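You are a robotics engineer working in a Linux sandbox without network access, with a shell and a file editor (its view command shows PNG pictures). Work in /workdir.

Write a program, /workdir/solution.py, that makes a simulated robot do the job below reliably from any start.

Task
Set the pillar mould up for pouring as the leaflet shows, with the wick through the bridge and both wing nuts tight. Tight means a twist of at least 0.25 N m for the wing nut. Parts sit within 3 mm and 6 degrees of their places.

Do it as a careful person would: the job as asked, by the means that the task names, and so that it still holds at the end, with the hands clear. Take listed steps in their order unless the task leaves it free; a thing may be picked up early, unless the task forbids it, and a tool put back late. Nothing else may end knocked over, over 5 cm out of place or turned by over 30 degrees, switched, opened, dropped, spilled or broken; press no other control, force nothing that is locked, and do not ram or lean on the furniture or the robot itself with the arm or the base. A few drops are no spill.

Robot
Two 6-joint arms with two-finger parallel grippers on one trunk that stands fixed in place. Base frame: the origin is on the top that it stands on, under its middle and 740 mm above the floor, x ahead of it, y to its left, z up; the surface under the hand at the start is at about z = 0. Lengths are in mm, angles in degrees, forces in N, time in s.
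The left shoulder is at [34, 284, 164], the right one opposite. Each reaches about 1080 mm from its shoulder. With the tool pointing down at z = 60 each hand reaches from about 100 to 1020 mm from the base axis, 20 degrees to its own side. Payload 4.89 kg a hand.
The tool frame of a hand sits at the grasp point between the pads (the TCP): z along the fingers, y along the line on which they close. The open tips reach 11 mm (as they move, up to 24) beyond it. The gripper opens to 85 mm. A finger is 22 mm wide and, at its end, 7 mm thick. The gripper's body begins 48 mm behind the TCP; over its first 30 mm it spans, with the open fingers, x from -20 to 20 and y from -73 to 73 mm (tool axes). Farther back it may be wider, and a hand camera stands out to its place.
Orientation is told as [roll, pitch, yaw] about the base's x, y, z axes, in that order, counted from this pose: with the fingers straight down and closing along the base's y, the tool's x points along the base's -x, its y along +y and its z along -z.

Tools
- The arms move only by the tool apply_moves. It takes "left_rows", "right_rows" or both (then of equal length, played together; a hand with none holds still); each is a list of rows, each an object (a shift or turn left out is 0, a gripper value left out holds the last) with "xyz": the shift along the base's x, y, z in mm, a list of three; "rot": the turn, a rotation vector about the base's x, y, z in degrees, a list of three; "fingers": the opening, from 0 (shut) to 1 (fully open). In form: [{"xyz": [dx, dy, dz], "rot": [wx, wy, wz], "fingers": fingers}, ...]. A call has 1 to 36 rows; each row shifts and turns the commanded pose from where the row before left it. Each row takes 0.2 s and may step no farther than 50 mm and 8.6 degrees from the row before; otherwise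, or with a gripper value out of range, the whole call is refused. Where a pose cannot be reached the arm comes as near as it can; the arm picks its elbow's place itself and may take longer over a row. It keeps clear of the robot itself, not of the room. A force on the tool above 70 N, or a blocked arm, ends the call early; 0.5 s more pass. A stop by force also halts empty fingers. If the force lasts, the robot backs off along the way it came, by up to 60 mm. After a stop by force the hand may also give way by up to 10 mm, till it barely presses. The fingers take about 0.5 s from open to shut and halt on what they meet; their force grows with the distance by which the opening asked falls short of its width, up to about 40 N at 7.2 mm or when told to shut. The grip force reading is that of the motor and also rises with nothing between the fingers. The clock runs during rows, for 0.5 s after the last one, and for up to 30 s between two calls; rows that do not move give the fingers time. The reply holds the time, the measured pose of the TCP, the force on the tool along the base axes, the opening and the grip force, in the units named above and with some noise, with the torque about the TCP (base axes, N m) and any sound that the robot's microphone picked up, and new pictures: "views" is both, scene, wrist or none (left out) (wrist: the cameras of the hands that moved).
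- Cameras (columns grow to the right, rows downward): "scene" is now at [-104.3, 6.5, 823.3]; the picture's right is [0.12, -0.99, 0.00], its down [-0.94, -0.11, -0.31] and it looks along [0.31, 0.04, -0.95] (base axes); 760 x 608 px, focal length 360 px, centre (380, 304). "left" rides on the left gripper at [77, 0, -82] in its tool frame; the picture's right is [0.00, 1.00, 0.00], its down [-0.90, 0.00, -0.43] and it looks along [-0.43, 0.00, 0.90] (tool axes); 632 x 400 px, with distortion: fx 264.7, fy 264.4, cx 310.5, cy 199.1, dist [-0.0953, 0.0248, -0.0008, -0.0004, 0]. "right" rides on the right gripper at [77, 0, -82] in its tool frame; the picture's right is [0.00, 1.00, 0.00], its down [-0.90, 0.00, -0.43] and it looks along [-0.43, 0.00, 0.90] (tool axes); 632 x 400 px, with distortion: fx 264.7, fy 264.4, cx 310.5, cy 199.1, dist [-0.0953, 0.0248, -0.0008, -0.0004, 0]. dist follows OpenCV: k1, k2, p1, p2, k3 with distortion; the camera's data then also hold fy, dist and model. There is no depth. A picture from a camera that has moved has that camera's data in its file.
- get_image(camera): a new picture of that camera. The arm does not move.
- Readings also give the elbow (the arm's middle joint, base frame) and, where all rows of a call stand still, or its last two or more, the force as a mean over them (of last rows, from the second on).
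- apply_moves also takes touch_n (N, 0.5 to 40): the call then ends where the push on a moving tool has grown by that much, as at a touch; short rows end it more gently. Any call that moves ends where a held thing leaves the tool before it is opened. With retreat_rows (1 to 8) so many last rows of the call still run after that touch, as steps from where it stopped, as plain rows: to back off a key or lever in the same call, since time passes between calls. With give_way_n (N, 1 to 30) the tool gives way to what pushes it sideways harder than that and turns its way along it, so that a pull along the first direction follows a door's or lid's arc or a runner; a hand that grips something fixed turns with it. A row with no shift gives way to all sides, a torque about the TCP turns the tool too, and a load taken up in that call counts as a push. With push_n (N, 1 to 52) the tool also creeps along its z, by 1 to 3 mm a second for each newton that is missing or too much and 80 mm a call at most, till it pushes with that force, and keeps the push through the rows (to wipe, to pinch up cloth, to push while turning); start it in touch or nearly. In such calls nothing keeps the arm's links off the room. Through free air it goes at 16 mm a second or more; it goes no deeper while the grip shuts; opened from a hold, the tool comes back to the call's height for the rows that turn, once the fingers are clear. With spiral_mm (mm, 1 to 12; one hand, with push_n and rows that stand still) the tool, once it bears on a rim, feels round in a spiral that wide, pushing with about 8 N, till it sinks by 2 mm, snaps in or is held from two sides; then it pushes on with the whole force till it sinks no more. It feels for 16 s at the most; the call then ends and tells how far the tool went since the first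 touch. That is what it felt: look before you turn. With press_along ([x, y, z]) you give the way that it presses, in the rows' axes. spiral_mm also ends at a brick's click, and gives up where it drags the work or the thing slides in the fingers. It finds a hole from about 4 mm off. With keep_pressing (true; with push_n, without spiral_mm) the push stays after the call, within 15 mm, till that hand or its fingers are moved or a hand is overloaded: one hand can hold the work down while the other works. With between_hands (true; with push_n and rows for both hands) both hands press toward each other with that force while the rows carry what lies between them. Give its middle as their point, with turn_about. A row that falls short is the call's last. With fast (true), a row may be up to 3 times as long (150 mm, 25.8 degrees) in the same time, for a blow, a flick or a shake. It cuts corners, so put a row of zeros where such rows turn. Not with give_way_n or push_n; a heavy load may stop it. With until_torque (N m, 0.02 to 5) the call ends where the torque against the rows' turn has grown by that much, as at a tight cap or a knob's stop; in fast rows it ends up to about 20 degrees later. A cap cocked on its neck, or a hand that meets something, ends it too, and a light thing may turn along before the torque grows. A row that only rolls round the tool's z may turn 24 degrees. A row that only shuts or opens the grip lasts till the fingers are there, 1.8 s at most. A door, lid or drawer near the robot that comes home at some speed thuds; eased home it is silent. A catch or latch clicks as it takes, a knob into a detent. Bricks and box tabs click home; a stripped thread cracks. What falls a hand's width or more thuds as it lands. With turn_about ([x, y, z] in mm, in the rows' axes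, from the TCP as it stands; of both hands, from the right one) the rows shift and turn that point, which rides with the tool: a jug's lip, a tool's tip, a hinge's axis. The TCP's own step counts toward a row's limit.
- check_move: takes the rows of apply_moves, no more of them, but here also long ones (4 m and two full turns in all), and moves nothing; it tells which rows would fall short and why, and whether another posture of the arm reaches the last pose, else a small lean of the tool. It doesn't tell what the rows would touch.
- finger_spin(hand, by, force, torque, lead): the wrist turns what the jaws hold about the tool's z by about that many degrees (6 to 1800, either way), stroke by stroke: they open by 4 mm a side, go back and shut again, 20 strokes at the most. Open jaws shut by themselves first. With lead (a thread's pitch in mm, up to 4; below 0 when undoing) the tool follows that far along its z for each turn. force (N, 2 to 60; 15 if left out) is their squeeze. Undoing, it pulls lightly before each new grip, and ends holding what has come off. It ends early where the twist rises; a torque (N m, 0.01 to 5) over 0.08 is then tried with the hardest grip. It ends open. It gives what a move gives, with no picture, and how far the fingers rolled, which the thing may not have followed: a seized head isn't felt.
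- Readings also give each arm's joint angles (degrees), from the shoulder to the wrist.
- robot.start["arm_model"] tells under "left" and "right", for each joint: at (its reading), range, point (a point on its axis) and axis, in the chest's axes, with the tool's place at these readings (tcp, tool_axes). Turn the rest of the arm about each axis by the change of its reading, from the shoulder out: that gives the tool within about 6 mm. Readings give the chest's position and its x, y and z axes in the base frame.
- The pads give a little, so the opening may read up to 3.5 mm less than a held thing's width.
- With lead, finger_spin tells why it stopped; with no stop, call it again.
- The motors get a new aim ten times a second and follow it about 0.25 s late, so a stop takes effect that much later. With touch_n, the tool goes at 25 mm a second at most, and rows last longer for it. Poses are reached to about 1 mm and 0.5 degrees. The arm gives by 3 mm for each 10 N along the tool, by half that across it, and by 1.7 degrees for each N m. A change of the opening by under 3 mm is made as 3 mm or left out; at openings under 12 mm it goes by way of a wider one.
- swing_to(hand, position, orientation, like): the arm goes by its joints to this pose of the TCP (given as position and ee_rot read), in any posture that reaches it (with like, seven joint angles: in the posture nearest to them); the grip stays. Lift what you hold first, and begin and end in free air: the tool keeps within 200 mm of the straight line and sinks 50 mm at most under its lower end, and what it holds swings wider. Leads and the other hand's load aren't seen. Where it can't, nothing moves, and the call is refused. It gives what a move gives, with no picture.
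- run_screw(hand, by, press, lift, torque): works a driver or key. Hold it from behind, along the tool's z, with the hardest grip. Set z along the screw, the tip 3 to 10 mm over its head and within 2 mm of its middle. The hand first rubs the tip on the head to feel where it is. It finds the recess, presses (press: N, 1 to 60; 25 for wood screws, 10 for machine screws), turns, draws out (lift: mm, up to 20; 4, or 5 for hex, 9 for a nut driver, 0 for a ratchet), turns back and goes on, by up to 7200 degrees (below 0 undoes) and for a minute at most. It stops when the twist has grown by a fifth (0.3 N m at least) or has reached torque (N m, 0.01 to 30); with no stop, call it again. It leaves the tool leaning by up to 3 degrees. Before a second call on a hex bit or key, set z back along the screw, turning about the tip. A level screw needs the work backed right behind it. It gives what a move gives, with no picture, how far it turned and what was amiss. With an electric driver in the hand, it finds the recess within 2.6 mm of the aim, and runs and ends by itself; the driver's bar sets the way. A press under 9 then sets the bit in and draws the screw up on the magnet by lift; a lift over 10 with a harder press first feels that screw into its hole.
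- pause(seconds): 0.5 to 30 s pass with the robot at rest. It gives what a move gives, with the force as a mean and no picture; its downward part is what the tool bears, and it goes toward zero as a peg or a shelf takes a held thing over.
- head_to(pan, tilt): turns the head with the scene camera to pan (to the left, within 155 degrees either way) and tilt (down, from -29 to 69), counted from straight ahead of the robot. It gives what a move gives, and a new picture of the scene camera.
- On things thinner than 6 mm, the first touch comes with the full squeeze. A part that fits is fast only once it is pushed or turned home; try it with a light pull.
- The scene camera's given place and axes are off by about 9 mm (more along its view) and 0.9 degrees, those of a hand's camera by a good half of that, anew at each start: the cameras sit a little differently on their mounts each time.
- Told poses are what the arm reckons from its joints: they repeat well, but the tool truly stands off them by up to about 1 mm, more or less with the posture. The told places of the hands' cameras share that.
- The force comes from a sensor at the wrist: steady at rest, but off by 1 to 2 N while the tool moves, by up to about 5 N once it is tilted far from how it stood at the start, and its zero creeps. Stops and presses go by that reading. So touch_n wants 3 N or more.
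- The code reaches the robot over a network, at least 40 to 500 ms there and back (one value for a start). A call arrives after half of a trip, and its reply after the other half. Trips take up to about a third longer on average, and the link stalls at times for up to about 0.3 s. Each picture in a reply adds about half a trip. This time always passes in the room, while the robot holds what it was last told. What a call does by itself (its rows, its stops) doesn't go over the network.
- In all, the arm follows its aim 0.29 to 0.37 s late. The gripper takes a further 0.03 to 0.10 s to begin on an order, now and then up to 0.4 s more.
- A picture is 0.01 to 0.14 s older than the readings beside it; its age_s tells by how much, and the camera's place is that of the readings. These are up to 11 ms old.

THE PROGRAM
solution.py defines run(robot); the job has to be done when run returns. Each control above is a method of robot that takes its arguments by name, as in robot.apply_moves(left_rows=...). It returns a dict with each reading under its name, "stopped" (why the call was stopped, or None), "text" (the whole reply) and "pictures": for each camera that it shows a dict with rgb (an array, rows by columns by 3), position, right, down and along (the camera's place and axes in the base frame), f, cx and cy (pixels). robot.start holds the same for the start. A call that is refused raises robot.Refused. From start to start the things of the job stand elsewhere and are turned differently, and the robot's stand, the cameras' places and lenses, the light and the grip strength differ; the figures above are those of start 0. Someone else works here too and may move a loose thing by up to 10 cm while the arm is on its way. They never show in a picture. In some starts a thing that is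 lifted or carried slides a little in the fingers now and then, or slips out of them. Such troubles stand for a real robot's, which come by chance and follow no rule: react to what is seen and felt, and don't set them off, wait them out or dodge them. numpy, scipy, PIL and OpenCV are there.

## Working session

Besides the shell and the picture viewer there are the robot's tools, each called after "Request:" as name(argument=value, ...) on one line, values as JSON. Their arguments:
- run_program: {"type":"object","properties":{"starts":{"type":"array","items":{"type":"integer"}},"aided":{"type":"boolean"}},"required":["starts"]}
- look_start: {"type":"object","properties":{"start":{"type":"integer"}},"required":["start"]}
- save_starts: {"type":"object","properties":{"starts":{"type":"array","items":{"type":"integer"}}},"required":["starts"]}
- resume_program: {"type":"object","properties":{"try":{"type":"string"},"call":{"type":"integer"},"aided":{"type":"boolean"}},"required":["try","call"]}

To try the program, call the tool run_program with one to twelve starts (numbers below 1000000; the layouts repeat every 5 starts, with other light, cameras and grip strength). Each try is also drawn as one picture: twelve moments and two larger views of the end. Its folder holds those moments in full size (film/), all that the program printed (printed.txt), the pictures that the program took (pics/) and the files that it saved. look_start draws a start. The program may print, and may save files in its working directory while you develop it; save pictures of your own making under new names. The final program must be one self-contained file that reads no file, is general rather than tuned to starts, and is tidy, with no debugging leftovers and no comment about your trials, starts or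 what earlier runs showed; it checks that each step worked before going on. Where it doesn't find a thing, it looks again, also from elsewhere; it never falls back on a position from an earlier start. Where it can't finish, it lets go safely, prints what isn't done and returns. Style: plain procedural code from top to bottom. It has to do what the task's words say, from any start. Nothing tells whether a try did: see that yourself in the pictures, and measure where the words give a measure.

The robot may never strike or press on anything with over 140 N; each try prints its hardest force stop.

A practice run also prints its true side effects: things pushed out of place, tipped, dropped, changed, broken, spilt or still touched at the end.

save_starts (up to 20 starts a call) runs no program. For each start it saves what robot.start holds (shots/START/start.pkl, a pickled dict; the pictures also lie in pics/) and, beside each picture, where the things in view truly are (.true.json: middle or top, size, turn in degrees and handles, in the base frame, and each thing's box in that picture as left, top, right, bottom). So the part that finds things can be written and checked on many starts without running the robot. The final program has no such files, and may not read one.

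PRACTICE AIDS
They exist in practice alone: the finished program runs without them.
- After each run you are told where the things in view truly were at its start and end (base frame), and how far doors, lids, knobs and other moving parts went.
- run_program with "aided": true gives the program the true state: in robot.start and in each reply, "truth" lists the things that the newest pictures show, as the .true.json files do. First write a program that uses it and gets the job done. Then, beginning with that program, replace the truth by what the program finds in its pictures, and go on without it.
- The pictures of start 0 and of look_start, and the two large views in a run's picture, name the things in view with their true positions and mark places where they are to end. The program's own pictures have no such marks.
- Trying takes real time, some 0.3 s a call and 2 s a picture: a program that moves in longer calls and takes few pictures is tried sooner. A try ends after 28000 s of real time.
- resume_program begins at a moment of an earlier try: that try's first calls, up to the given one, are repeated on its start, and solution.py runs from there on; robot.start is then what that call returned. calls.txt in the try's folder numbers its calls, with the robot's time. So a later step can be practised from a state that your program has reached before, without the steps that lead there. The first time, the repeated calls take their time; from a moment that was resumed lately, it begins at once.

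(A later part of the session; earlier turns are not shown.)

```bash
cd /workdir; sed -n 420,504p dev/p1.py; sed -n 1,330p dev/p2.py
```

```text
        return maps[level][:, j:j + ny, i:i + nx]

    for rest in model['rests']:
        edges = model['edges'][(abs(model['edges'][:, 3:6] @ rest[2, :3]) < 0.7) & showing(kind, model['edges'], rest[2, :3])]
        edges = edges[::1 + len(edges) // 64]
        best, yaws = np.zeros((2, ny, nx), np.float32)
        for yaw in model['yaws']:
            turned = spot(0, 0, 0, yaw) @ rest
            tangents = edges[:, 3:6] @ turned[:3, :3].T
            angles = np.float32(2 * np.arctan2(tangents[:, 0], -tangents[:, 1]))
            layers = [under(point) for point in carry(turned, edges[:, :3])]
            score = sum(np.cos(a) * layer[0] + np.sin(a) * layer[1] for a, layer in zip(angles, layers)) / len(edges)
            score *= sum(under(point)[2] for point in carry(turned, model['paint'])) / len(model['paint'])
            yaws[score > best] = yaw
            best = np.maximum(best, score)
        for _ in range(most):
            j, i = np.unravel_index(np.argmax(best), best.shape)
            if best[j, i] > model['faintest']:
                poses.append(spot(low[0] + CELL * i, low[1] + CELL * j, floor, yaws[j, i]) @ rest)
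            cv2.circle(best, (int(i), int(j)), 12, 0, -1)
    return poses


def level_spread(kind, shift, rise=0):
    return shift, shift, rise, 0, 0, 2 * shift * (len(SHAPES[kind]['yaws']) > 1)


def find(kind, views, low, high, others=()):
    """The upright parts of a kind that the views show between the corners low and high, the clearest first."""
    fits = [fit(kind, guess, views, level_spread(kind, 4), others)
            for floor in SHAPES[kind]['floors'] for guess in candidates(kind, views, low, high, floor, 4)]
    found = []
    for pose, merit in sorted(fits, key=lambda pair: -pair[1]):
        if merit > SHAPES[kind]['enough'] and all(apart(pose, other) > 25 for other in found):
            found.append(pose)
    return found


def tilt(pose):
    return np.degrees(np.arccos(np.clip(pose[2, 2], -1, 1)))


def changes(kind, view, earlier):
    """The patches of the part's colour that have come since an earlier view from the same pose, each with its size.

    A patch is the view, with the line of sight to the patch and with how much each pixel has changed.
    """
    now, then = (seen['lens'] @ inv(camera(seen))[:3, [0, 1, 3]] for seen in (view, earlier))
    aligned = cv2.warpPerspective(earlier['rgb'], now @ inv(then), view['rgb'].shape[1::-1], borderMode=cv2.BORDER_REPLICATE)
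    old, new, near = np.log(aligned + 20), np.log(view['rgb'] + 20), np.ones((3, 3))
    old += np.median(new - old)
    changed = np.maximum(new - cv2.dilate(old, near), cv2.erode(old, near) - new).max(axis=2) > 0.1
    weight = changed * likeness(kind, view['rgb'], view['hand']) * (skyline(view, []) < 0)
    labels, count = ndimage.label(cv2.dilate(np.uint8(weight > 0.3), np.ones((7, 7))))
    sizes, patches = ndimage.sum(weight, labels, range(1, count + 1)), []
    changed = 0.25 + 0.75 * cv2.dilate(np.float32(changed), np.ones((9, 9)))
    for i in np.flatnonzero(sizes > 20):
        row, column = ndimage.center_of_mass(weight, labels, i + 1)
        patches.append((sizes[i], dict(view, changed=changed, ray=camera(view)[:3, :3] @ inv(view['lens']) @ (column, row, 1))))
    return patches


def place_of(patch, z):
    eye = camera(patch)[:3, 3]
    return (eye + patch['ray'] * (z - eye[2]) / patch['ray'][2])[:2]


def search_radius(kind):
    """How far a part's middle may lie from its patch."""
    return 12 + 0.35 * np.ptp(np.vstack(SHAPES[kind]['bulk']), axis=0).max()


def find_any_way_up(kind, views, patch, floors, others):
    """The best fitting pose and its merit for a part that has come to rest at the patch, whichever way up."""
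    name, guesses = 'fallen ' + kind, []
    for floor in floors:
        place = place_of(patch, floor + 12)
        guesses += candidates(name, [*views, patch], place - search_radius(kind), place + search_radius(kind), floor, 1)
    for reaches in ((6, 3), (4, 2.5, 1.5)):
        fits = [fit(name, guess, views, (3, 3, 4, 8, 8, 8), others, frame(carry(guess, SHAPES[name]['middle'])), reaches)
                for guess in guesses]
        fits = [(pose, merit * sample(patch['changed'], project(patch, carry(pose, SHAPES[name]['paint']))[None]).mean())
                for pose, merit in fits if depth(bulk(kind, pose)) > -4]
        guesses = [pose for pose, _ in sorted(fits, key=lambda pair: -pair[1])[:5]]
    return max(fits, key=lambda pair: pair[1], default=(frame(), 0))


# ---------------------------------------------------------------- moving

CAMERA_AT = np.array([-77.0, 0.0, 81.8])
STILL = {'xyz': [0, 0, 0]}
TRAVEL_Z = 280
READY = (280, 100, 400, 0)
WAY_TO_PARK = ((260, 286, 520, 0), (180, 249, 520, 0), (97, 244, 520, 0), (4, 249, 520, -45), (-74, 300, 520, -90))


def reading(name):
    return np.array(state['reply'][state['hand'] + '_' + name], float)


def hand_pose():
    turn = Rotation.from_euler('xyz', reading('ee_rot'), degrees=True).as_rotvec(degrees=True)
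    return frame(reading('position') - state['bias'].get(state['hand'], 0), turn)


def own(x, y, z, yaw):
    """An upright hand pose, with y and yaw counted toward the working arm's own side."""
    side = SIDE[state['hand']]
    return spot(x, side * y, z, side * yaw)


def wrist_middle():
    return -57 * SIDE[state['hand']]


def wrist_turn(pose):
    """How far the wrist has to roll from the middle of its range for this pose."""
    return wrap(heading(pose) - wrist_middle())


def raised(pose, by):
    return spot(0, 0, by) @ pose


def at_height(pose, z):
    return raised(pose, z - pose[2, 3])


def by_air(start, end):
    """The corners of a way from start to end that passes over everything."""
    if apart(start, end) < 15 and abs(wrist_turn(end) - wrist_turn(start)) < 10:
        return [end]
    return [at_height(start, max(start[2, 3], TRAVEL_Z)), at_height(end, max(end[2, 3], TRAVEL_Z)), end]


def rows_through(poses, step=45, swing=8):
    rows = []
    for start, end in zip([hand_pose(), *poses], poses):
        shift, roll = end[:3, 3] - start[:3, 3], wrist_turn(end) - wrist_turn(start)
        lean = rotvec(spot(0, 0, 0, -roll) @ end @ inv(start))
        n = 1 + int(max(np.linalg.norm(shift) / step, np.hypot(roll, np.linalg.norm(lean)) / swing))
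        turns = [spot(0, 0, 0, roll * t) @ frame(turn=lean * t) for t in np.linspace(0, 1, n + 1)]
        rows += [{'xyz': (shift / n).tolist(), 'rot': rotvec(b @ inv(a)).tolist()} for a, b in zip(turns, turns[1:])]
        rows.append(STILL)
    return rows


def reachable(*poses):
    rows = [row for row in rows_through(poses, 1000, 90) if row is not STILL]
    return 'every row is in reach' in state['robot'].check_move(**{state['hand'] + '_rows': rows})['text']


def play(rows, **options):
    """Runs the rows as far as the arm can follow them. Tells whether that went without a stop."""
    for i in range(0, len(rows), 36):
        state['reply'] = state['robot'].apply_moves(**{state['hand'] + '_rows': rows[i:i + 36]}, **options)
        if state['reply']['stopped'] or 'out of reach' in state['reply']['text']:
            break
    return not state['reply']['stopped']


def go(*poses, opening=None, step=45, within=5, **options):
    rows = rows_through(poses, step)
    if opening is not None:
        rows[0] = dict(rows[0], fingers=opening / 85)
    if not play(rows + [STILL] * ('views' in options), **options):
        raise RuntimeError('the arm was stopped on its way: ' + state['reply']['stopped'])
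    if np.linalg.norm((hand_pose() - poses[-1])[:3, 3]) > within:
        raise RuntimeError('the arm fell short')


def look(*poses, **options):
    """Goes through the poses, as near as the arm can, and takes a picture with the hand's camera."""
    go(*poses or [hand_pose()], views='wrist', within=60, **options)
    return make_view(state['reply']['pictures'][state['hand']], state['hand'], hand_pose(), reading('gripper_width'))


def settle(pose):
    for _ in range(4):
        miss = inv(pose) @ hand_pose()
        if np.linalg.norm(miss[:3, 3]) > 0.3 or np.linalg.norm(rotvec(miss)) > 0.25:
            go(pose, step=10)


def grip(opening):
    play([{'fingers': opening / 85}, STILL, STILL])


def sink(z, push):
    """Goes gently down to the height z, or till it has met the push."""
    depth = round(hand_pose()[2, 3] - z)
    play([{'xyz': [0, 0, -1]}] * depth, touch_n=push)


def rise():
    """Draws the hand up over everything. A leaning hand is then set upright, by the joints if the straight way is barred."""
    start, ready = hand_pose(), own(*READY)
    go(at_height(start, max(start[2, 3], TRAVEL_Z)), step=25, within=60)
    if tilt(start) > 15 and reachable(ready):
        go(ready)
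    elif tilt(start) > 15:
        state['reply'] = state['robot'].swing_to(hand=state['hand'], position=ready[:3, 3].tolist(), orientation=[0, 0, 0],
                                                 like=reading('joint angles').tolist())


def change_hands():
    rise()
    go(own(*READY), *(own(*corner) for corner in WAY_TO_PARK), opening=85)
    state['hand'] = 'left' if state['hand'] == 'right' else 'right'
    go(*(own(*corner) for corner in WAY_TO_PARK[::-1]), own(*READY))


def come_down(pose, slack):
    """Brings the open hand straight down to the pose, to within the slack. What it meets is noted under both fingertips."""
    if play(rows_through([raised(pose, 12)], 5), touch_n=8):
        sink(pose[2, 3], 4)
    if hand_pose()[2, 3] > pose[2, 3] + slack:
        opening = reading('gripper_width')
        for s in (1, -1):
            tip = carry(hand_pose(), brick((-8, 0, 8), (s * (opening / 2 + 2), s * (opening / 2 + 6)), [-tip_reach(opening)]))
            state['bumps'].append(np.vstack([tip, tip * (1, 1, 0)]))
        raise RuntimeError('the fingers met something on their way down')


def clearance(pose, opening, lumps):
    """The least gap between the lumps and a hand that comes straight down to this pose."""
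    points = carry(inv(pose), np.vstack(lumps))
    return min(np.c_[lump.min(axis=0) - points, (points - lump.max(axis=0))[:, :2]].max(axis=1).min()
               for lump in hand_lumps(opening))


# ---------------------------------------------------------------- carrying low over the table

PACE = 5
SAG = 10
# The foot of the robot's mast, its arm bases, and the room that is left to the leaflet.
KEEP_OUT = ([brick((-100, 55), (-35, 35), (0, 115))] + [carry(spot(60, y, 0), drum(70, 0, 230)) for y in (420, -420)]
            + [brick((315 + z // 2, 700), (-600, 600), (0, z)) for z in range(30, 300, 30)])
TABLE_EDGE = brick((-200, 10), (-600, 600), (0, 45))


def cells(points, corner):
    return np.int32(np.round((points[..., :2] - corner) / PACE))


def relief(lumps, ground, margin, corner, size):
    """A map by x and y of the heights that have to be cleared, with each lump widened by the margin."""
    heights = np.full(size, ground, np.float32)
    for lump in sorted(lumps, key=lambda lump: height([lump])):
        cv2.fillConvexPoly(heights, cv2.convexHull(cells(lump, corner)[:, ::-1].copy()), float(max(ground, height([lump]))))
    return cv2.dilate(heights, cv2.getStructuringElement(cv2.MORPH_ELLIPSE, (2 * margin // PACE + 1,) * 2))


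def cloud(lumps):
    """Points all through the lumps."""
    t = np.linspace(0, 1, 11)[:, None, None, None]
    return np.unique(np.vstack([(t * lump + (1 - t) * lump[:, None]).reshape(-1, 3) for lump in lumps]).round(), axis=0)


def least_heights(heights, body):
    """For each place of the map, how high the body has to be held to clear it."""
    at = -cells(body, 0)
    reach = abs(at).max()
    depths = np.full((2 * reach + 1,) * 2, -1e4)
    np.maximum.at(depths, tuple((at + reach).T), -body[:, 2])
    return ndimage.grey_dilation(heights, footprint=depths > -1e4, structure=depths, mode='nearest')


def cheapest_way(toll, start, goal):
    """The cells from start to goal through a grid by yaw, x and y with the least toll in all."""
    index = np.arange(toll.size).reshape(toll.shape)
    toll = np.pad(toll[1:-1, 1:-1, 1:-1], 1, constant_values=1e6).ravel()
    steps = np.array([(1, 0, 0), (0, 1, 0), (0, 0, 1), (0, 1, 1), (0, 1, -1)])
    a = np.tile(index.ravel(), len(steps))
    b = np.concatenate([np.roll(index, step, (0, 1, 2)).ravel() for step in steps])
    costs = np.repeat(np.linalg.norm(steps, axis=1), index.size) * (toll[a] + toll[b]) + 8 * abs(toll[a] - toll[b])
    _, onward = dijkstra(csr_matrix((costs, (a, b))), False, index[tuple(goal)], return_predecessors=True)
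    way = [index[tuple(start)]]
    while onward[way[-1]] >= 0:
        way.append(onward[way[-1]])
    return np.array(np.unravel_index(way, index.shape)).T


def low_way(kind, goal):
    """The corners of a way to over the goal on which the held part stays as low as the other things allow."""
    start = hand_pose()
    lean = inv(spot(*start[:3, 3], heading(start))) @ start
    body = carry(lean, cloud(hand_lumps(reading('gripper_width')) + bulk(kind, state['held'])))
    ends = np.array([start[:2, 3], goal[:2, 3]])
    corner = ends.min(axis=0) - 150
    lumps = [lump + (0, 0, SAG) for lump in standing_bulk()] + KEEP_OUT + [TABLE_EDGE]
    heights = relief(lumps, state['ground'], 12, corner, cells(ends.max(axis=0) + 150, corner))
    rolls = np.array([wrist_turn(start), wrist_turn(goal)])
    grid = np.arange(max(rolls.min() - 60, -170), min(rolls.max() + 60, 170), 8)
    needs = 8 + np.array([least_heights(heights, carry(spot(0, 0, 0, wrist_middle() + roll), body)) for roll in grid])
    turns = [1 + np.argmin(abs(grid[1:-1] - roll)) for roll in rolls]
    toll = 1 + np.maximum(needs - needs.min(), ndimage.gaussian_filter(needs - needs.min(), 1)) / 15
    way = cheapest_way(toll, *np.c_[turns, cells(ends, corner)])
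    poses = [start, *(spot(*corner + PACE * cell[1:], 0, wrist_middle() + grid[cell[0]]) @ lean for cell in way[3:-1:3]), goal]
    levels = [needs[tuple(way[3 * i:3 * i + 4].T)].max() for i in range(len(poses) - 1)]
    return [at_height(pose, z) for z, pair in zip(levels, zip(poses, poses[1:])) for pose in pair]


def bring(kind, goal):
    """Carries the held part, slowly and by touch, to over the goal: low down, or by air where the arm can't follow that."""
    way = low_way(kind, goal)
    if reachable(*way[::1 + len(way) // 24], way[-1]):
        rows = [row for row in rows_through(way, 22) if np.linalg.norm([*row['xyz'], *row.get('rot', [])]) > 0.5]
        if not play(rows, touch_n=10):
            raise RuntimeError('the arm was stopped on its way: ' + state['reply']['stopped'])
    if np.linalg.norm((hand_pose() - way[-1])[:3, 3]) > 8:
        go(*by_air(hand_pose(), way[-1]), step=22, touch_n=10)


# ---------------------------------------------------------------- finding the stand and the parts

BOARD_Z = 12
STAND_AREA = (40, -200), (340, 200)
OVERVIEWS = ((230, 0, 290, 0), (250, -50, 330, 20), (200, 50, 290, -25))
AROUND_STAND = ((20, 0, 200, 0), (20, 40, 190, 50), (10, -70, 200, 0), (30, -50, 240, -45), (0, -10, 190, -90))
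OVER_STAND = (150, 20, 290, -90)
SURVEYS = ((150, -230, 290, -90), (240, -270, 290, -70), (90, -200, 300, -110), (230, -40, 300, -15))


def look_from(pose):
    return look(*by_air(hand_pose(), pose), opening=85)


def mounted_bulk():
    return [lump for kind, seat in state['mounted'] for lump in bulk(kind, state['stand'] @ seat)]


def standing_bulk():
    return bulk('stand', state['stand']) + mounted_bulk() + state['loose'] + state['bumps']


def alike(kind, pose, before):
    """Of the poses in which a part looks the same, the one that is turned most like the pose before."""
    turn = wrap(heading(before) - heading(pose))
    return pose @ spot(0, 0, 0, turn - wrap(turn, {'shell': 360, 'stand': 180, 'bridge': 180, 'nut': 180}.get(kind, 1)))


def calibrate():
    """Finds the stand, and from several views of it how this hand's camera really sits."""
    hand = state['hand']
    for overview in OVERVIEWS:
        state['eye'][hand] = np.eye(4)
        view = look_from(own(*overview))
        state['white'][hand] = white_of(view)
        for guess in candidates('stand', [view], *STAND_AREA, 0, 1):
            state['stand'] = guess
            poses = [frame(guess[:3, 3]) @ own(*offset) for offset in AROUND_STAND]
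            views = [look(pose) for pose in poses if reachable(pose)]
            if len(views) < 4:
                continue
            for edges, reaches in ((PLATE, (14, 8, 4)), (None, (4, 3, 2, 1.5))):
                state['stand'], merit = fit('stand', state['stand'], views, level_spread('stand', 10),
                                            reaches=reaches, eye_spread=(5, 5, 8, 1, 1, 1), edges=edges)
            if merit > 0.65:
                return
    raise RuntimeError('the stand was not found')


def follow_stand(view, others=()):
    """Brings the stand's pose up to date from a view. Tells whether the stand is still about where it was."""
    before = state['stand']
    pose, merit = fit('stand', before, [view], level_spread('stand', 0.7), mounted_bulk() + list(others), reaches=(2, 1.5))
    shifted, better = fit('stand', before, [view], level_spread('stand', 3), mounted_bulk() + list(others), reaches=(7, 4, 2.5, 1.5))
    if better > merit + 0.12:
        pose, merit = shifted, better
    if merit < SHAPES['stand']['enough']:
        for overview in OVERVIEWS:
            view = look(*by_air(hand_pose(), own(*overview)))
            for pose in find('stand', [view], *STAND_AREA)[:1]:
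                state['stand'] = alike('stand', pose, before)
                return False
        raise RuntimeError('the stand was not found')
    state['stand'] = pose
    return apart(pose, before) < 5


def survey(wanted):
    """Looks over the side across from the working arm for a loose part. Gives the view and the part's pose.

    Notes the bulk of the other loose parts, and the height of those that it didn't see.
    """
    side = SIDE[state['hand']]
    low, high = (-40, min(90 * side, -430 * side)), (340, max(90 * side, -430 * side))
    left_to_do = Counter(kind for kind, _ in STEPS[len(state['mounted']):])
    for place in SURVEYS:
        view = look_from(own(*place))
        lumps = bulk('stand', state['stand']) + mounted_bulk()
        loose = [(kind, part) for kind in left_to_do for part in find(kind, [view], low, high, lumps)]
        for kind, part in sorted(loose, key=lambda pair: apart(pair[1], state['stand'])):
            if kind == wanted:
                unseen = left_to_do - Counter(other for other, _ in loose)
                state['ground'] = BOARD_Z + max([8] + [height(SHAPES[other]['bulk']) for other in unseen])
                state['loose'] = [lump for other, at in loose if at is not part for lump in bulk(other, at)]
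                return view, part
    return None


def seek(kind):
    """Finds a loose part with the hand that can reach it."""
    found = survey(kind)
    if not found:
        change_hands()
        found = survey(kind)
    if not found:
        raise RuntimeError('it was not found standing anywhere')
    return found


# ---------------------------------------------------------------- standing a dropped part up again
```

```bash
cd /workdir; sed -n 330,822p dev/p2.py
```

```text
ANY = range(0, 360, 10)
# How a part is taken whichever way it lies. middle, yaws: the lines that the fingers may close on;
# skew: how far they may close across such a line; lean: how far the hand may lean to take it;
# rights: the tilt from which the part falls back onto its foot.
TAKES = {
    'seal': dict(middle=(0, 0, 8), yaws=ANY, skew=90, width=52, open=72, lean=65, rights=30),
    'wick': dict(middle=(0, 0, 30), yaws=ANY, skew=45, width=3, open=34, lean=65, rights=10),
    'shell': dict(middle=(13.7, 0, 45), yaws=(0, 180), skew=15, width=53, open=74, lean=65, rights=5),
    'band': dict(middle=(0, 0, 8), yaws=ANY, skew=90, width=57, open=76, lean=65, rights=30),
    'collar': dict(middle=(0, 0, 11), yaws=ANY, skew=90, width=57, open=76, lean=65, rights=30),
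    'bridge': dict(middle=(0, 0, 4), yaws=(0, 180), skew=15, width=18, open=40, lean=65, rights=30),
    'nut': dict(middle=(0, 0, 15), yaws=(90, -90), skew=90, width=36, open=54, lean=15, rights=33),
}
WRIST = [brick((-108, 54), (-28, 28), (77, 122)), drum(38, 80, 150), drum(46, 150, 235)]
HOUSING = np.vstack([arc(62 * np.cos(a), -62 * np.sin(a), RIM, n=12)[:, :3] for a in (0, 0.5, 1, 1.4)])
MOST_LEAN = 65
MAP_CORNER, MAP_SIZE = np.array([-300, -700]), (200, 280)


def find_dropped(kind):
    """Looks at what has changed since the part was sought, and gives the poses of the parts of its kind that lie there."""
    if state['before'][0]['hand'] != state['hand']:
        change_hands()
    patches = [pair for earlier in state['before'] for pair in changes(kind, look_from(earlier['pose']), earlier)]
    others, tried = bulk('stand', state['stand']) + mounted_bulk(), []
    for _, patch in sorted(patches, key=lambda pair: -pair[0]):
        place, floors = place_of(patch, 20), [0, BOARD_Z]
        if len(tried) > 2 or any(np.linalg.norm(place - other) < 35 for other in tried):
            continue
        tried.append(place)
        if np.linalg.norm(place - state['stand'][:2, 3]) < 90:
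            floors += sorted({25, height(mounted_bulk() + others[-1:])})
        poses = [spot(np.clip(place[0], 70, 320), place[1], 0) @ own(*offset) for offset in AROUND_STAND]
        poses = [pose for pose in poses if reachable(*by_air(hand_pose(), pose))][:4]
        if len(poses) > 1:
            views = [look_from(poses[0])] + [look(pose) for pose in poses[1:]]
            radius = search_radius(kind) + 10
            upright = find(kind, views, place - radius, place + radius, others)
            pose, merit = (upright[0], 1) if upright else find_any_way_up(kind, views, patch, floors, others)
            if merit > 0.27:
                yield pose


def arm_points(pose, hand):
    """Points all through the hand at this pose, and under the housings of the wrist's three joints."""
    side, wrist = SIDE[state['hand']], carry(pose, np.array([0, 0, 242]))
    x, y = wrist[:2] - state['robot'].start['arm_model'][state['hand']]['point'][0][:2]
    bearing = np.arctan2(y, x) + side * np.arcsin(min(134 / np.hypot(x, y), 1))
    across = np.array([-np.sin(bearing), np.cos(bearing), 0])
    ahead = np.cross(across, pose[:3, 2])
    knee = wrist - 100 * ahead / np.linalg.norm(ahead)
    middles = (wrist, (wrist + knee) / 2, knee, knee + 64 * side * across, knee + 127 * side * across)
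    return np.vstack([carry(pose, hand), *(HOUSING + middle for middle in middles)])


def shortfall(heights, points):
    """How far the points have to be raised to clear the map."""
    x, y = np.clip(cells(points, MAP_CORNER), 0, np.subtract(MAP_SIZE, 1)).T
    return max(0, np.max(heights[x, y] - points[:, 2]))


def leaning(place, yaw, lean):
    return spot(*place, yaw) @ frame(turn=(0, lean, 0))


def ways_to_take(kind, pose, tilt_left, hand):
    """The clear ways to take a part as it lies so that it can be turned till this tilt is left, the easiest first.

    Each is a hand pose, the part's pose in that hand, and the lean that the hand is to end with.
    """
    take, floor, ways = TAKES[kind], depth(bulk(kind, pose)), []
    floor = floor if floor > BOARD_Z + 6 else BOARD_Z * (floor > BOARD_Z / 2)
    heights = relief(standing_bulk() + KEEP_OUT, floor, 0, MAP_CORNER, MAP_SIZE)
    lines = [pose @ spot(*take['middle'], yaw) for yaw in take['yaws']]
    flattest = min(abs(line[2, 1]) for line in lines)
    skews = range(-take['skew'], take['skew'] + 1, 15) if tilt_left == 180 else [0]
    for line, skew, lean in product(lines, skews, range(-take['lean'], take['lean'] + 1, 10)):
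        if abs(line[2, 1]) < flattest + 0.05:
            yaw, _, pitch = Rotation.from_matrix(line[:3, :3]).as_euler('ZXY', degrees=True)
            lean_after = lean - pitch + np.clip(pitch, -tilt_left, tilt_left)
            grasp = leaning(line[:3, 3], yaw + skew, lean) @ spot(0, 0, tip_reach(take['width']) - 8)
            if abs(lean_after) <= MOST_LEAN and abs(wrist_turn(grasp)) < 165:
                lift = shortfall(heights, arm_points(grasp, hand) - (0, 0, 1))
                held = inv(raised(grasp, lift)) @ leaning(line[:3, 3], yaw, pitch) @ inv(line) @ pose
                if lift < np.clip((height(bulk(kind, pose)) - floor) / 2, 5, 13.5):
                    ways.append((max(abs(lean), abs(lean_after)) + 3 * lift + abs(skew), raised(grasp, lift), held, lean_after))
    return [way[1:] for way in sorted(ways, key=lambda way: way[0])]


def plan_turn(kind, pose):
    """Two hand poses: one to take the part as it lies, and one to set it down in a free place, as upright as can be.

    Where it can't be stood up at once, it is laid so that the next turn can do that.
    """
    take = TAKES[kind]
    hand = cloud(finger_lumps(take['open']) + finger_lumps(take['width']) + WRIST)
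    places = [*state['vacant'], *carry(state['stand'], brick((-30, 0, 30), (-92, 92), [0]))]
    places = sorted(places, key=lambda place: (-place[2], apart(spot(*place), pose)))
    maps = [relief(standing_bulk() + KEEP_OUT, place[2], 10, MAP_CORNER, MAP_SIZE) for place in places]
    for tilt_left in (0, take['rights'], 90, 180):
        for grasp, held, lean in ways_to_take(kind, pose, tilt_left, hand)[:24]:
            if not reachable(*by_air(hand_pose(), grasp)):
                continue
            for (place, heights), swing in product(zip(places, maps), sorted(range(-150, 181, 30), key=abs)):
                down = leaning((0, 0, 0), heading(grasp) + swing, lean)
                middle = carry(down @ held, SHAPES['fallen ' + kind]['middle'])
                down[:3, 3] = np.subtract(place, (*middle[:2], depth(bulk(kind, down @ held))))
                if shortfall(heights, np.vstack([arm_points(down, hand), *bulk(kind, down @ held)])) > 7:
                    continue
                onward, tilt_after = [down], tilt(down @ held)
                if tilt_after > max(take['rights'] + 5, tilt(pose) - 40):
                    ways = ways_to_take(kind, down @ held, 90 if tilt_after > 125 else take['rights'], hand)
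                    onward = [way[0] for way in ways]
                if (onward and abs(wrist_turn(down)) < 165
                        and reachable(*by_air(hand_pose(), grasp), *over(grasp, down), *over(down, onward[0]))):
                    return grasp, down
    raise RuntimeError('there is no clear way to stand it up')


def over(start, end):
    return at_height(start, TRAVEL_Z), at_height(end, TRAVEL_Z), raised(end, 20)


def turn_up(kind, pose):
    """Takes a part that lies, with a leaning hand, and sets it down with the hand leaning the other way."""
    width, opening = TAKES[kind]['width'], TAKES[kind]['open']
    grasp, down = plan_turn(kind, pose)
    advance = (tip_reach(width) - tip_reach(opening)) * grasp[2, 2]
    go(*by_air(hand_pose(), raised(grasp, 130)), opening=opening)
    come_down(raised(grasp, -advance - 2), 8)
    go(raised(hand_pose(), advance + 0.3), step=1)
    grip(0)
    if not 1.2 < reading('gripper_width') < width + 4:
        grip(opening)
        raise RuntimeError('the fingers did not get hold of it where it lies')
    state['taken'] = kind, hand_pose(), opening, 0
    up, across, above = over(hand_pose(), down)
    go(raised(hand_pose(), 20), step=5)
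    go(up, across, raised(above, 100), step=25)
    go(above, step=5, touch_n=8)
    sink(down[2, 3] - 15, 4)
    state['taken'] = None
    grip(opening)
    go(raised(hand_pose(), 40), step=5)
    rise()


def stand_up(kind, in_any_case):
    """Stands each dropped part of this kind up in a free place, unless it can be taken as it is."""
    for turn in range(6):
        for pose in find_dropped(kind):
            stands = tilt(pose) < 8 and pose[2, 3] < max(SHAPES[kind]['floors']) + 5 and apart(pose, state['stand']) > 75
            if not stands or in_any_case and not turn:
                print(f'{kind}: it lies tilted by {tilt(pose):.0f} degrees; setting it right')
                turn_up(kind, pose)
                break
        else:
            return


# ---------------------------------------------------------------- the job

STEPS = [('seal', spot(0, 0, 14)), ('wick', spot(0, 0, 31)), ('shell', spot(0, 0, 17, 90)), ('shell', spot(0, 0, 17, -90)),
         ('band', spot(0, 0, 61)), ('collar', spot(0, 0, 99)), ('bridge', spot(0, 0, 121)),
         ('nut', spot(POST_X, 0, 136)), ('nut', spot(-POST_X, 0, 136))]
ROUND = range(0, 360, 15)
# grasp: the TCP in the part's frame, at one of the yaws; open, shut, free: the openings to come in, hold and let go;
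# slide: how far the part tends to shift, tilt and twist between the pads; entry: the height of its foot where it can
# first touch; pushes: the forces that it may be lowered with.
HOLDS = {
    'seal': dict(grasp=(0, 0, 33), yaws=ROUND, open=58, shut=38, free=54, slide=(1, 3, 0), entry=24.5, pushes=(4, 4)),
    'wick': dict(grasp=(0, 0, 107), yaws=ROUND, open=30, shut=0, free=20, slide=(0.3, 1, 0), entry=35, pushes=(4,)),
    'shell': dict(grasp=(22, 0, 104), yaws=(90, -90), open=24, shut=0, free=9.5, slide=(0.5, 0, 1), entry=35, pushes=(4, 4)),
    'band': dict(grasp=(0, 0, 25), yaws=ROUND, open=74, shut=52, free=74, slide=(1, 3, 0), entry=107, pushes=(4, 8)),
    'collar': dict(grasp=(0, 0, 23), yaws=ROUND, open=74, shut=52, free=74, slide=(1, 3, 0), entry=107, pushes=(4, 8)),
    'bridge': dict(grasp=(0, 0, 25.5), yaws=(0, 180), open=40, shut=0, free=40, slide=(1, 3, 0), entry=142, pushes=(4, 8, 12)),
    'nut': dict(grasp=(0, 0, 26), yaws=(0, 180), open=36, shut=8, free=46, slide=(1, 3, 10), entry=142, pushes=(4, 8, 12)),
}
NUT_DOWN_Z = 129
LOWEST_OVER_WICK = 92.5


def stroke_start():
    return wrist_middle() + 120


def seats_for(kind, seat, held):
    """The ways that the held part may sit on its seat with the hand clear of the posts, the easiest for the wrist first."""
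    if kind in ('shell', 'bridge'):
        yaws = (0, 180) if kind == 'bridge' else (0,)
    else:
        hand_yaws = {'seal': (42, 138, -42, -138), 'wick': (42, 138, -42, -138), 'band': (0, 180), 'collar': (0, 180),
                     'nut': [stroke_start() - heading(state['stand'])]}[kind]
        yaws = [yaw - heading(inv(held)) for yaw in hand_yaws]
    return sorted((seat @ spot(0, 0, 0, yaw) for yaw in yaws), key=lambda s: abs(wrist_turn(state['stand'] @ s @ inv(held))))


def plan(kind, part, seat):
    """Chooses a grasp that is clear of the other things and in reach, both at the part and at its seat."""
    hold, lumps, options = HOLDS[kind], standing_bulk(), []
    for yaw in hold['yaws']:
        for lean in (0, 5, -5, 10, -10):
            grasp = spot(*hold['grasp'], yaw) @ frame(turn=(0, lean, 0))
            gap = clearance(part @ grasp, hold['open'], lumps)
            awkward = abs(wrap(heading(part @ grasp) + 90 * SIDE[state['hand']]))
            if gap > -3:
                options.append((awkward + 12 * abs(lean) + 10 * max(0, 15 - gap), grasp))
    for _, grasp in sorted(options, key=lambda pair: pair[0])[:30]:
        for way in seats_for(kind, seat, inv(grasp))[:2]:
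            if reachable(*by_air(hand_pose(), part @ grasp), *by_air(part @ grasp, state['stand'] @ way @ grasp)):
                return grasp, way
    raise RuntimeError('there is no clear way to take it')


def refit(kind, part, view, limit):
    pose, merit = fit(kind, part, [view], level_spread(kind, 2))
    if merit < 0.75 * SHAPES[kind]['enough'] or apart(pose, part) > limit:
        raise RuntimeError('it is not where it was seen')
    return pose


def holding(kind):
    return HOLDS[kind]['shut'] + 1.2 < reading('gripper_width') < HOLDS[kind]['open'] - 8


def pick(kind, seat):
    """Takes a loose part up. Gives the way that it is to sit on its seat."""
    hold = HOLDS[kind]
    state['misses'] += 1
    first, part = seek(kind)
    state['before'] = state['before'] or [first, look_from(own(*OVER_STAND))]
    grasp, way = plan(kind, part, seat)
    above = at_height(part @ grasp, max(175, (part @ grasp)[2, 3] + 90))
    asides = [above @ spot(x, y, 0) for x, y in ((25, 40), (25, -40), (-20, 40), (-20, -40))]
    aside = next((pose for pose in asides if reachable(*by_air(hand_pose(), pose))), above)
    far = look(*by_air(hand_pose(), aside), opening=hold['open'])
    guesses = [alike(kind, guess, part) for z in SHAPES[kind]['floors']
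               for guess in candidates(kind, [first, far], part[:2, 3] - 15, part[:2, 3] + 15, z, 1)]
    if not guesses:
        raise RuntimeError('it is not where it was seen')
    near = look(above, raised(guesses[0] @ grasp, 35))
    part, _ = max((fit(kind, guess, [first, far, near], level_spread(kind, 4)) for guess in guesses), key=lambda pair: pair[1])
    part = refit(kind, part, near, 4)
    go(raised(part @ grasp, 35))
    come_down(part @ grasp, 4)
    part = refit(kind, part, look(), 3)
    settle(part @ grasp)
    state['taken'], state['held'] = (kind, hand_pose(), hold['open'], hold['shut']), inv(grasp)
    grip(hold['shut'])
    view = look()
    if not holding(kind):
        raise RuntimeError('the fingers closed on nothing')
    held = inv(view['pose']) @ part
    held[1, 3] = inv(grasp)[1, 3]
    part = view['pose'] @ held
    if len(SHAPES[kind]['yaws']) > 1:
        part, _ = fit(kind, part, [view], (0.5, 0.3, 0, 0, 0, 3), pivot=view['pose'], reaches=(3, 2, 1.5))
    state['held'], state['outline'] = inv(view['pose']) @ part, outline(kind, part, view)
    state.update(gripped=state['held'].copy(), misses=0, bumps=[])
    if kind != 'nut':
        state['vacant'].append((*part[:2, 3], BOARD_Z * (part[2, 3] > BOARD_Z / 2)))
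    return way


def follow_held(kind, view):
    """Brings the held part's pose in the hand up to date from a view: it may have slid.

    A change so small that it may be an error of either view counts half.
    """
    if not holding(kind):
        raise RuntimeError('it slipped out of the fingers')
    shift, lean, twist = HOLDS[kind]['slide']
    state['held'][2, 3] = min(state['held'][2, 3], state['gripped'][2, 3])
    pivot, fits = view['pose'] @ spot(*state['held'][:2, 3], -18), [(0.25, state['held'])]
    for drop, turn in ((0, 0), (2.5, 0), (5, 0), (0, 2.3 * lean), (0, -2.3 * lean)):
        guess = pivot @ frame((0, 0, -drop), (0, turn, 0)) @ inv(pivot) @ view['pose'] @ state['held']
        pose, merit = fit(kind, guess, [view], (shift, 0.3, 1, 0, lean, twist), pivot=pivot, edges=state['outline'])
        x, _, z = (inv(view['pose']) @ pose - state['held'])[:3, 3]
        fits.append((merit - 0.04 * abs(x) - max(0.04 * z, -0.01 * z) - 0.005 * abs(turn), inv(view['pose']) @ pose))
    state['held'] = max(fits, key=lambda pair: pair[0])[1]
    change = inv(state['gripped']) @ state['held']
    if np.linalg.norm(change[:3, 3]) < 2 and np.linalg.norm(rotvec(change)) < 2:
        state['held'] = state['gripped'] @ frame(change[:3, 3] / 2, rotvec(change) / 2)
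    if tilt(state['held']) > 13:
        raise RuntimeError('it has turned in the fingers')


def hand_for(seat):
    return state['stand'] @ seat @ inv(state['held'])


def above_seat(seat):
    return hand_pose()[2, 3] - hand_for(seat)[2, 3]


def lower_onto(kind, seat, slack):
    """From just over its seat, lowers the held part by touch. Tells whether it went home, to within the slack."""
    if kind == 'shell':
        sink(hand_for(seat)[2, 3] + 13, 4)
        if above_seat(seat) > 15:
            return False
        go(at_height(hand_for(seat @ spot(-0.3, 0, 0)), hand_pose()[2, 3]), step=1)
    lowest = max(hand_for(seat)[2, 3] - 4, LOWEST_OVER_WICK if kind == 'band' else 0)
    for push in HOLDS[kind]['pushes']:
        sink(lowest, push)
        if above_seat(seat) < 2.5 or hand_pose()[2, 3] < lowest + 1:
            return True
    follow_held(kind, look())
    return above_seat(seat) < slack and tilt(hand_pose() @ state['held']) < 2 * slack


def aim(kind, view):
    """Tells whether the held part and the stand are known well enough from this view to go on."""
    follow_held(kind, view)
    return follow_stand(view, bulk(kind, view['pose'] @ state['held']))


def put(kind, seat):
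    """Sets the held part on its seat and opens the fingers.

    A shell comes in from its own side. A seal that has caught on the rim is tried again a little toward its low side.
    """
    beside, entry = (at_height(seat @ spot(gap * (kind == 'shell'), 0, 0), HOLDS[kind]['entry'] + 7) for gap in (25, 3))
    arrived = False
    for slack in (2.5, 3, 3.5, 4, 4, 4):
        if not arrived:
            bring(kind, hand_for(beside))
            arrived = aim(kind, look())
        if arrived:
            state['left at'] = hand_for(seat), state['taken']
            go(at_height(hand_for(entry), max(hand_pose()[2, 3], hand_for(entry)[2, 3])), step=5)
            arrived = aim(kind, look(hand_for(entry), step=5, touch_n=8))
        if arrived:
            settle(hand_for(entry))
            if lower_onto(kind, seat, slack):
                grip(HOLDS[kind]['free'])
                state['taken'], state['half turns'] = None, 0
                return
            if kind == 'seal':
                low_side = (inv(state['stand']) @ hand_pose() @ state['held'])[:2, 2]
                entry = spot(*(5 * low_side), 0) @ entry
            go(raised(hand_pose(), 8), step=4)
    raise RuntimeError('it would not go onto its seat')


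def wick_through(view):
    """Tells whether the wick's pale end stands out over the dark bridge."""
    end, beside = (hue(sample(view['rgb'], project(view, carry(state['stand'], points))[None]))[..., 2].max()
                   for points in (brick((-1.5, 0, 1.5), (-1.5, 0, 1.5), (133, 136)), brick((-14, 14), [0], [129])))
    return end > beside + 0.3


def seated(kind, seat):
    """Draws the hand back and looks, if need be from several sides, whether the part sits on its seat."""
    go(raised(hand_pose(), 15), step=5)
    seats = [seat]
    if kind == 'nut':
        seats = [at_height(seat, z) @ spot(0, 0, 0, yaw) for z in (NUT_DOWN_Z, seat[2, 3]) for yaw in range(0, 180, 15)]
    middle = (state['stand'] @ seat)[:2, 3]
    yaws = [heading(hand_pose()), *(wrist_middle() + turn for turn in (-50, 50))]
    for yaw in yaws:
        view = look(*by_air(hand_pose(), spot(*middle, 200, yaw)), step=25)
        follow_stand(view, bulk(kind, state['stand'] @ seat))
        lumps = mounted_bulk() + [carry(state['stand'], post) for post in POSTS]
        places = [state['stand'] @ way for way in seats]
        fits = [fit(kind, place, [view], level_spread(kind, 1.5, 1.5), lumps) for place in places]
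        for place, (pose, merit) in zip(places, fits):
            sits = merit > 0.8 * SHAPES[kind]['enough'] and np.linalg.norm((pose - place)[:3, 3]) < 3
            if sits and (kind != 'bridge' or wick_through(view)):
                return True
    return False


def roll(angle, stride, shift=(0, 0, 0)):
    n = 1 + int(abs(angle) / stride)
    return [{'xyz': [float(d) / n for d in shift], 'rot': [0, 0, angle / n]}] * n


def tighten(seat):
    """Runs a nut on its stud down by half turns and tightens it."""
    post, drift, free = (state['stand'] @ seat)[:2, 3], np.zeros(2), HOLDS['nut']['free']
    for stroke in range(16):
        z = max(seat[2, 3] + HOLDS['nut']['grasp'][2] - 0.625 * state['half turns'], 157)
        if stroke:
            play([{'fingers': free / 85}] + roll(120 - wrist_turn(hand_pose()), 23))
        elif apart(hand_pose(), state['stand'] @ seat) > 8 or hand_pose()[2, 3] > z + 10:
            go(*by_air(hand_pose(), spot(*post, z + 30, stroke_start())), opening=free)
            sink(z, 6)
        go(spot(*post, z, stroke_start()))
        idle = reading('torque')[2]
        press = {'xyz': [0, 0, -1 if stroke == 0 else 0]}
        if not play([{'fingers': 0}, press] + roll(-180, 15.1, (*drift, -0.625 * (z > 157))), until_torque=0.2):
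            break
        state['half turns'] += 1
        drift = np.clip(drift + 0.08 * reading('wrist_force')[:2], -3, 3)
    else:
        grip(free)
        raise RuntimeError('the nut does not bind')
    pressed = False
    while wrist_turn(hand_pose()) > -165:
        play(roll(-4, 2.1))
        twist = reading('torque')[2] - idle
        if twist > 0.2 and not pressed:
            pressed = play([{'xyz': [0, 0, -1]}] * 4)
        if twist > 0.62:
            break
    play(roll(6, 3.1) + [{'xyz': [0, 0, 4 * pressed]}])
    grip(free)
    if twist <= 0.62 or state['half turns'] < 7:
        raise RuntimeError('the nut did not come tight')
    print(f'nut: tightened to {twist:.2f} N m')


def let_go():
    """Puts whatever the hand holds back where it was taken from, and draws the hand up."""
    if state['taken']:
        kind, pose, opening, shut = state['taken']
        if reading('gripper_width') > shut + 1.2:
            state['held'] = raised(state['held'], -SAG)
            go(raised(hand_pose(), SAG), step=5, within=60)
            bring(kind, pose)
            sink(pose[2, 3] - 4, 4)
            grip(opening)
            state['left at'] = None
    state['taken'] = None
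    rise()


def take_back(kind):
    """Takes off a part that was left askew on its seat."""
    (pose, taken), state['left at'] = state['left at'], None
    go(*by_air(hand_pose(), raised(pose, 45)), opening=HOLDS[kind]['free'])
    sink(pose[2, 3] + 2, 4)
    grip(HOLDS[kind]['shut'])
    state['taken'] = taken
    go(raised(hand_pose(), 20), step=5)
    let_go()


def mount(kind, seat):
    """Does one step of the leaflet. After a trouble it looks at how things stand and goes on from there."""
    state.update({'half turns': 0, 'before': [], 'bumps': [], 'misses': 0, 'left at': None})
    for attempt in range(10):
        try:
            if attempt:
                let_go()
            if not (attempt and seated(kind, seat)):
                if state['left at']:
                    take_back(kind)
                if state['before']:
                    stand_up(kind, state['misses'] > 1 or state['bumps'])
                put(kind, pick(kind, seat))
            if kind == 'nut':
                tighten(seat)
            if not seated(kind, seat):
                raise RuntimeError('it does not sit on its seat')
            state['mounted'].append((kind, seat))
            return
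        except (RuntimeError, state['robot'].Refused) as trouble:
            print(f'{kind}: {trouble}')
    raise RuntimeError(f'the {kind} could not be mounted')


def get_ready():
    """Brings the hands away from the wall, and lets each find the stand. Ends with the left arm parked."""
    for hand in ('left', 'right'):
        state['hand'] = hand
        state['bias'][hand] = carry(hand_pose(), CAMERA_AT) - state['robot'].start['pictures'][hand]['position']
        play([{'xyz': [-5, 0, 8]}] * 4, touch_n=10)
        go(at_height(spot(-40, 0, 0) @ hand_pose(), 400))
    go(*(own(*corner) for corner in WAY_TO_PARK))
    state['hand'] = 'left'
    go(own(*READY))
    calibrate()
    change_hands()
    calibrate()


def run(robot):
    state.update(robot=robot, reply=robot.start, bias={}, eye={}, white={}, mounted=[], loose=[], bumps=[], vacant=[], taken=None)
    try:
        get_ready()
        for kind, seat in STEPS:
            mount(kind, seat)
        print('The mould is set up and both wing nuts are tight.')
    except (RuntimeError, robot.Refused) as trouble:
        print(f'Stopped: {trouble}. Not done:', ', '.join(kind for kind, _ in STEPS[len(state['mounted']):]))
    for _ in range(3):
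        with suppress(RuntimeError, robot.Refused):
            let_go()
            go(own(*READY), opening=85)
            return
```

```bash
cd /workdir; cat dev/tail.py; cat dev/sh.sh; cat dev/h1.py; cat dev/res.py; cat dev/mk.sh; cat dev/ed.py
```

```text
# ======== development hooks
import pickle as _pk, sys as _sys
np.set_printoptions(precision=1, suppress=True, linewidth=200)
_FULL = {'stand': 'mould stand', 'seal': 'pink mould seal', 'wick': 'long wick', 'shell': 'mould shell', 'band': 'orange clamp', 'collar': 'blue pouring', 'bridge': 'wick bridge', 'nut': 'wing nut'}
_D = {'n': 0, 'truth': None, 'log': open('log.txt', 'w'), 'kind': 'stand'}
def _log(*a): print(*a, file=_D['log'], flush=True)
def _true(kind, near):
    out = []
    for t in _D['truth'] or []:
        if _FULL[kind] in t['name']:
            a = t['yaw']; p = np.array(t['centre'][:2] + [t['foot_top_z'][0]])
            if kind == 'shell': a += 90; p = p - 13.65 * np.array([np.cos(np.radians(a)), np.sin(np.radians(a)), 0])
            out.append((spot(*p, a), t['tilt']))
    return min(out, key=lambda o: np.linalg.norm((o[0] - near)[:3, 3])) if out else None
_look, _fit, _play, _mount, _held, _plan = look, fit, play, mount, follow_held, plan
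def look(*a, **k):
    v = _look(*a, **k); r = state['reply']; tag = _sys._getframe(1).f_code.co_name.strip('<>'); _D['truth'] = r.get('truth')
    name = '%03d_%s_%s' % (_D['n'], _D['kind'], tag); _D['n'] += 1
    _pk.dump({'pic': r['pictures'][state['hand']], 'pose': v['pose'], 'truth': r.get('truth'), 'w': float(v['opening']), 'h': state['hand'],
              'state': {k: state.get(k) for k in ('eye', 'white', 'stand', 'mounted', 'bias', 'held', 'outline', 'loose', 'ground', 'vacant')}}, open(name + '.pkl', 'wb'))
    _log('LOOK', name, 't', r['t'], v['pose'][:3, 3], 'yaw %.0f' % heading(v['pose']), 'w', v['opening'])
    return v
def fit(kind, guess, *a, **k):
    M, q = _fit(kind, guess, *a, **k); who = _sys._getframe(1).f_code.co_name
    if not kind.startswith('fallen') and (not {'find', 'seated'} & {who, _sys._getframe(2).f_code.co_name} or q > 0.35):
        t = _true(kind, M); d = inv(guess) @ M
        _log('   fit', who, kind, 'q %.2f' % q, M[:3, 3], 'moved', d[:3, 3], rotvec(d), '' if t is None else 'err %s yaw %.0f tilt %s' % ((M - t[0])[:3, 3], wrap(heading(M) - heading(t[0]), 180), t[1]))
    return M, q
def play(rows, **k):
    ok = _play(rows, **k); r = state['reply']; who = _sys._getframe(1).f_code.co_name
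    if who != 'go' or not ok or r.get('sound'): _log('  ', who, len(rows), 'ok' if ok else r['stopped'][:70], hand_pose()[:3, 3], 'yaw %.0f' % heading(hand_pose()), 'F', reading('wrist_force'), 'Tz %.2f' % reading('torque')[2], 'w', reading('gripper_width'), r.get('sound') or '')
    return ok
def follow_held(kind, view):
    try: _held(kind, view)
    finally:
        X = state['held']; t = _true(kind, view['pose'] @ X)
        _log('   HELD', kind, X[:3, 3], rotvec(X @ spot(0, 0, 0, -heading(X))), '' if t is None else 'true %s yaw %.0f tilt %s' % ((inv(view['pose']) @ t[0])[:3, 3], wrap(heading(t[0]) - heading(view['pose'])), t[1]))
def plan(kind, part, *a):
    g, w = _plan(kind, part, *a); _log('   PLAN', kind, 'yaw %.0f' % heading(part @ g), 'lean', rotvec(spot(0, 0, 0, -heading(g)) @ g), 'gap %.0f' % clearance(part @ g, HOLDS[kind]['open'], standing_bulk()))
    return g, w
def mount(kind, seat):
    _D['kind'] = kind; _log('=====', kind)
    _mount(kind, seat)
_print, _low, _reach = print, low_way, reachable
def print(*a, **k):
    _print(*a, **k)
    if 'file' not in k and 'tightened' not in str(a[0]): _print('TROUBLE (', *a, file=_D['log'], flush=True)
def low_way(kind, goal):
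    w = _low(kind, goal); foot = [round((p @ state['held'])[2, 3]) for p in w[::2]]
    _log('   WAY', kind, 'ground', state['ground'], foot); return w
def reachable(*p):
    ok = _reach(*p)
    if not ok and _sys._getframe(1).f_code.co_name == 'bring': _log('   WAY unreachable')
    return ok
_any, _turn, _chg = find_any_way_up, plan_turn, changes
def _truths(kind): return [(t['centre'], t['tilt']) for t in _D['truth'] or [] if _FULL[kind] in t['name']]
def changes(kind, view, earlier):
    r = _chg(kind, view, earlier); _log('   CHANGES', [(round(s), place_of(x, 20).round().tolist()) for s, x in r], _truths(kind)); return r
def find_any_way_up(kind, views, patch, floors, others):
    M, q = _any(kind, views, patch, floors, others); m = carry(M, SHAPES['fallen ' + kind]['middle'])
    _log('   ANY', kind, 'at', place_of(patch, 20), 'q %.2f' % q, m, 'tilt %.0f' % tilt(M), 'xz %.2f' % M[2, 0], _truths(kind))
    _pk.dump({'kind': kind, 'n': _D['n'], 'views': len(views), 'patch': patch, 'floors': floors, 'others': others, 'pose': M, 'q': q}, open('any_%03d.pkl' % _D['n'], 'wb'))
    return M, q
def plan_turn(kind, pose):
    a, b = _turn(kind, pose)
    _log('   TURN', *[(p[:3, 3].round().tolist(), round(heading(p)), round(rotvec(spot(0, 0, 0, -heading(p)) @ p)[1])) for p in (a, b)]); return a, b
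# usage: sh.sh run from-pattern [n]
sed -n "/$2/,\$p" $1/log.txt | grep -vE "fit (find|follow_held|follow_stand|<gen|refit|calib)" | sed 's/stopped in row \([0-9]*\) ([a-z]* hand): the force on the tool changed[^[]*/touch\1 /; s/the commanded pose.*//' | cut -c1-170 | head -${3:-70}
import pickle,glob,time,os,sys,numpy as np
exec(open('/workdir/dev/p1.py').read()+open('/workdir/dev/p2.py').read())
np.set_printoptions(precision=1,suppress=True,linewidth=200)
FULL = {'stand': 'mould stand', 'seal': 'pink mould seal', 'wick': 'long wick', 'shell': 'mould shell', 'band': 'orange clamp', 'collar': 'blue pouring', 'bridge': 'wick bridge', 'nut': 'wing nut'}
def load(f):
    d=pickle.load(open(glob.glob(f)[0],'rb')); v=make_view(d['pic'],d['h'],d['pose'],d['w']); v['truth']=d['truth']
    state.update({k:x for k,x in d['state'].items() if x is not None}); state['hand']=d['h']; return v
def case(f):
    a=pickle.load(open(f,'rb')); run=os.path.dirname(f)
    a['vs']=[load(f'{run}/%03d_*.pkl'%i) for i in range(a['n']-a['views'],a['n'])]
    if 'patch' not in a:
        fs=sorted(glob.glob(f'{run}/*_look_from.pkl')); k=a['kind']
        ref=[load(x) for x in fs if f'_{k}_' in os.path.basename(x)][:2]
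        now=[load(x) for x in fs if int(os.path.basename(x)[:3])<a['n']-a['views']][-2:]
        a['patch']=max([p for v,e in zip(now,ref) for p in changes(k,v,e)],key=lambda p:p[0])[1]
        load(f'{run}/%03d_*.pkl'%(a['n']-1))
    ts=[t for v in a['vs'] for t in v['truth'] or [] if FULL[a['kind']] in t['name']]
    a['t']=min(ts,key=lambda t:np.linalg.norm(t['centre'][:2]-place_of(a['patch'],20))) if ts else None
    return a
def reachable(*p): return True
def hand_pose(): return own(*READY)
def show(p): return (p[:3, 3].round().tolist(), round(heading(p)), round(rotvec(spot(0, 0, 0, -heading(p)) @ p)[1]))
def draw(v,kind,M,others=(),size=300,half=70,centre=None):
    s=size/(2*half)
    E=SHAPES[kind]['edges']; P=carry(M,E[:,:3]); uv=project(v,P); seen=showing(kind,E,(inv(M)@camera(v))[:3,3]-E[:,:3])
    vis=unhidden(v,skyline(v,[carry(M,B) for B in SHAPES[kind]['hides']]+list(others)),P)
    c=(uv.min(0)+uv.max(0))/2 if centre is None else project(v,np.array([centre],float))[0]
    A=np.array([[-s,0,(c[0]+half)*s],[0,-s,(c[1]+half)*s]])
    im=cv2.warpAffine(v['rgb'][:,:,::-1].clip(0,255).astype(np.uint8),A,(size,size),flags=cv2.INTER_CUBIC)
    for q,a,b in zip(uv,seen,vis):
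        if a: cv2.circle(im,tuple(((A[:,:2]@q+A[:,2])*16).astype(int)),12,(0,255,0) if b else (0,0,255),-1,cv2.LINE_AA,4)
    return im
def sheet(ims,cols,out='/workdir/tmp/m.png'):
    ims=list(ims)
    while len(ims)%cols: ims.append(ims[0]*0)
    cv2.imwrite(out,np.vstack([np.hstack(ims[i:i+cols]) for i in range(0,len(ims),cols)]))
class _Robot: start=pickle.load(open('/workdir/shots/0/start.pkl','rb'))
state['robot']=_Robot; state['bumps']=[]


def restore(robot, f):
    import glob
    d = _pk.load(open(glob.glob(f)[0], 'rb'))
    state.update(d['state']); state.update(robot=robot, reply=robot.start, hand=d['h'], taken=None)
    return d
def tr(kind):
    return [(t['centre'], t['tilt'], t['yaw']) for t in state['reply'].get('truth') or [] if _FULL[kind] in t['name']]
cd /workdir/dev
if [ "$1" = clean ]; then cat p1.py p2.py | grep -v "state\['dbg'\]" > ../solution.py; else cat p1.py p2.py tail.py > ../solution.py; fi
python -m py_compile ../solution.py && echo built
class F:
    def __init__(s,p): s.p=p; s.s=open(p).read()
    def sub(s,a,b):
        assert s.s.count(a)==1,(s.s.count(a),a); s.s=s.s.replace(a,b)
    def block(s,a,b,new):
        i=s.s.index(a); j=s.s.index(b,i); s.s=s.s[:i]+new+s.s[j:]
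    def save(s): open(s.p,'w').write(s.s)
```

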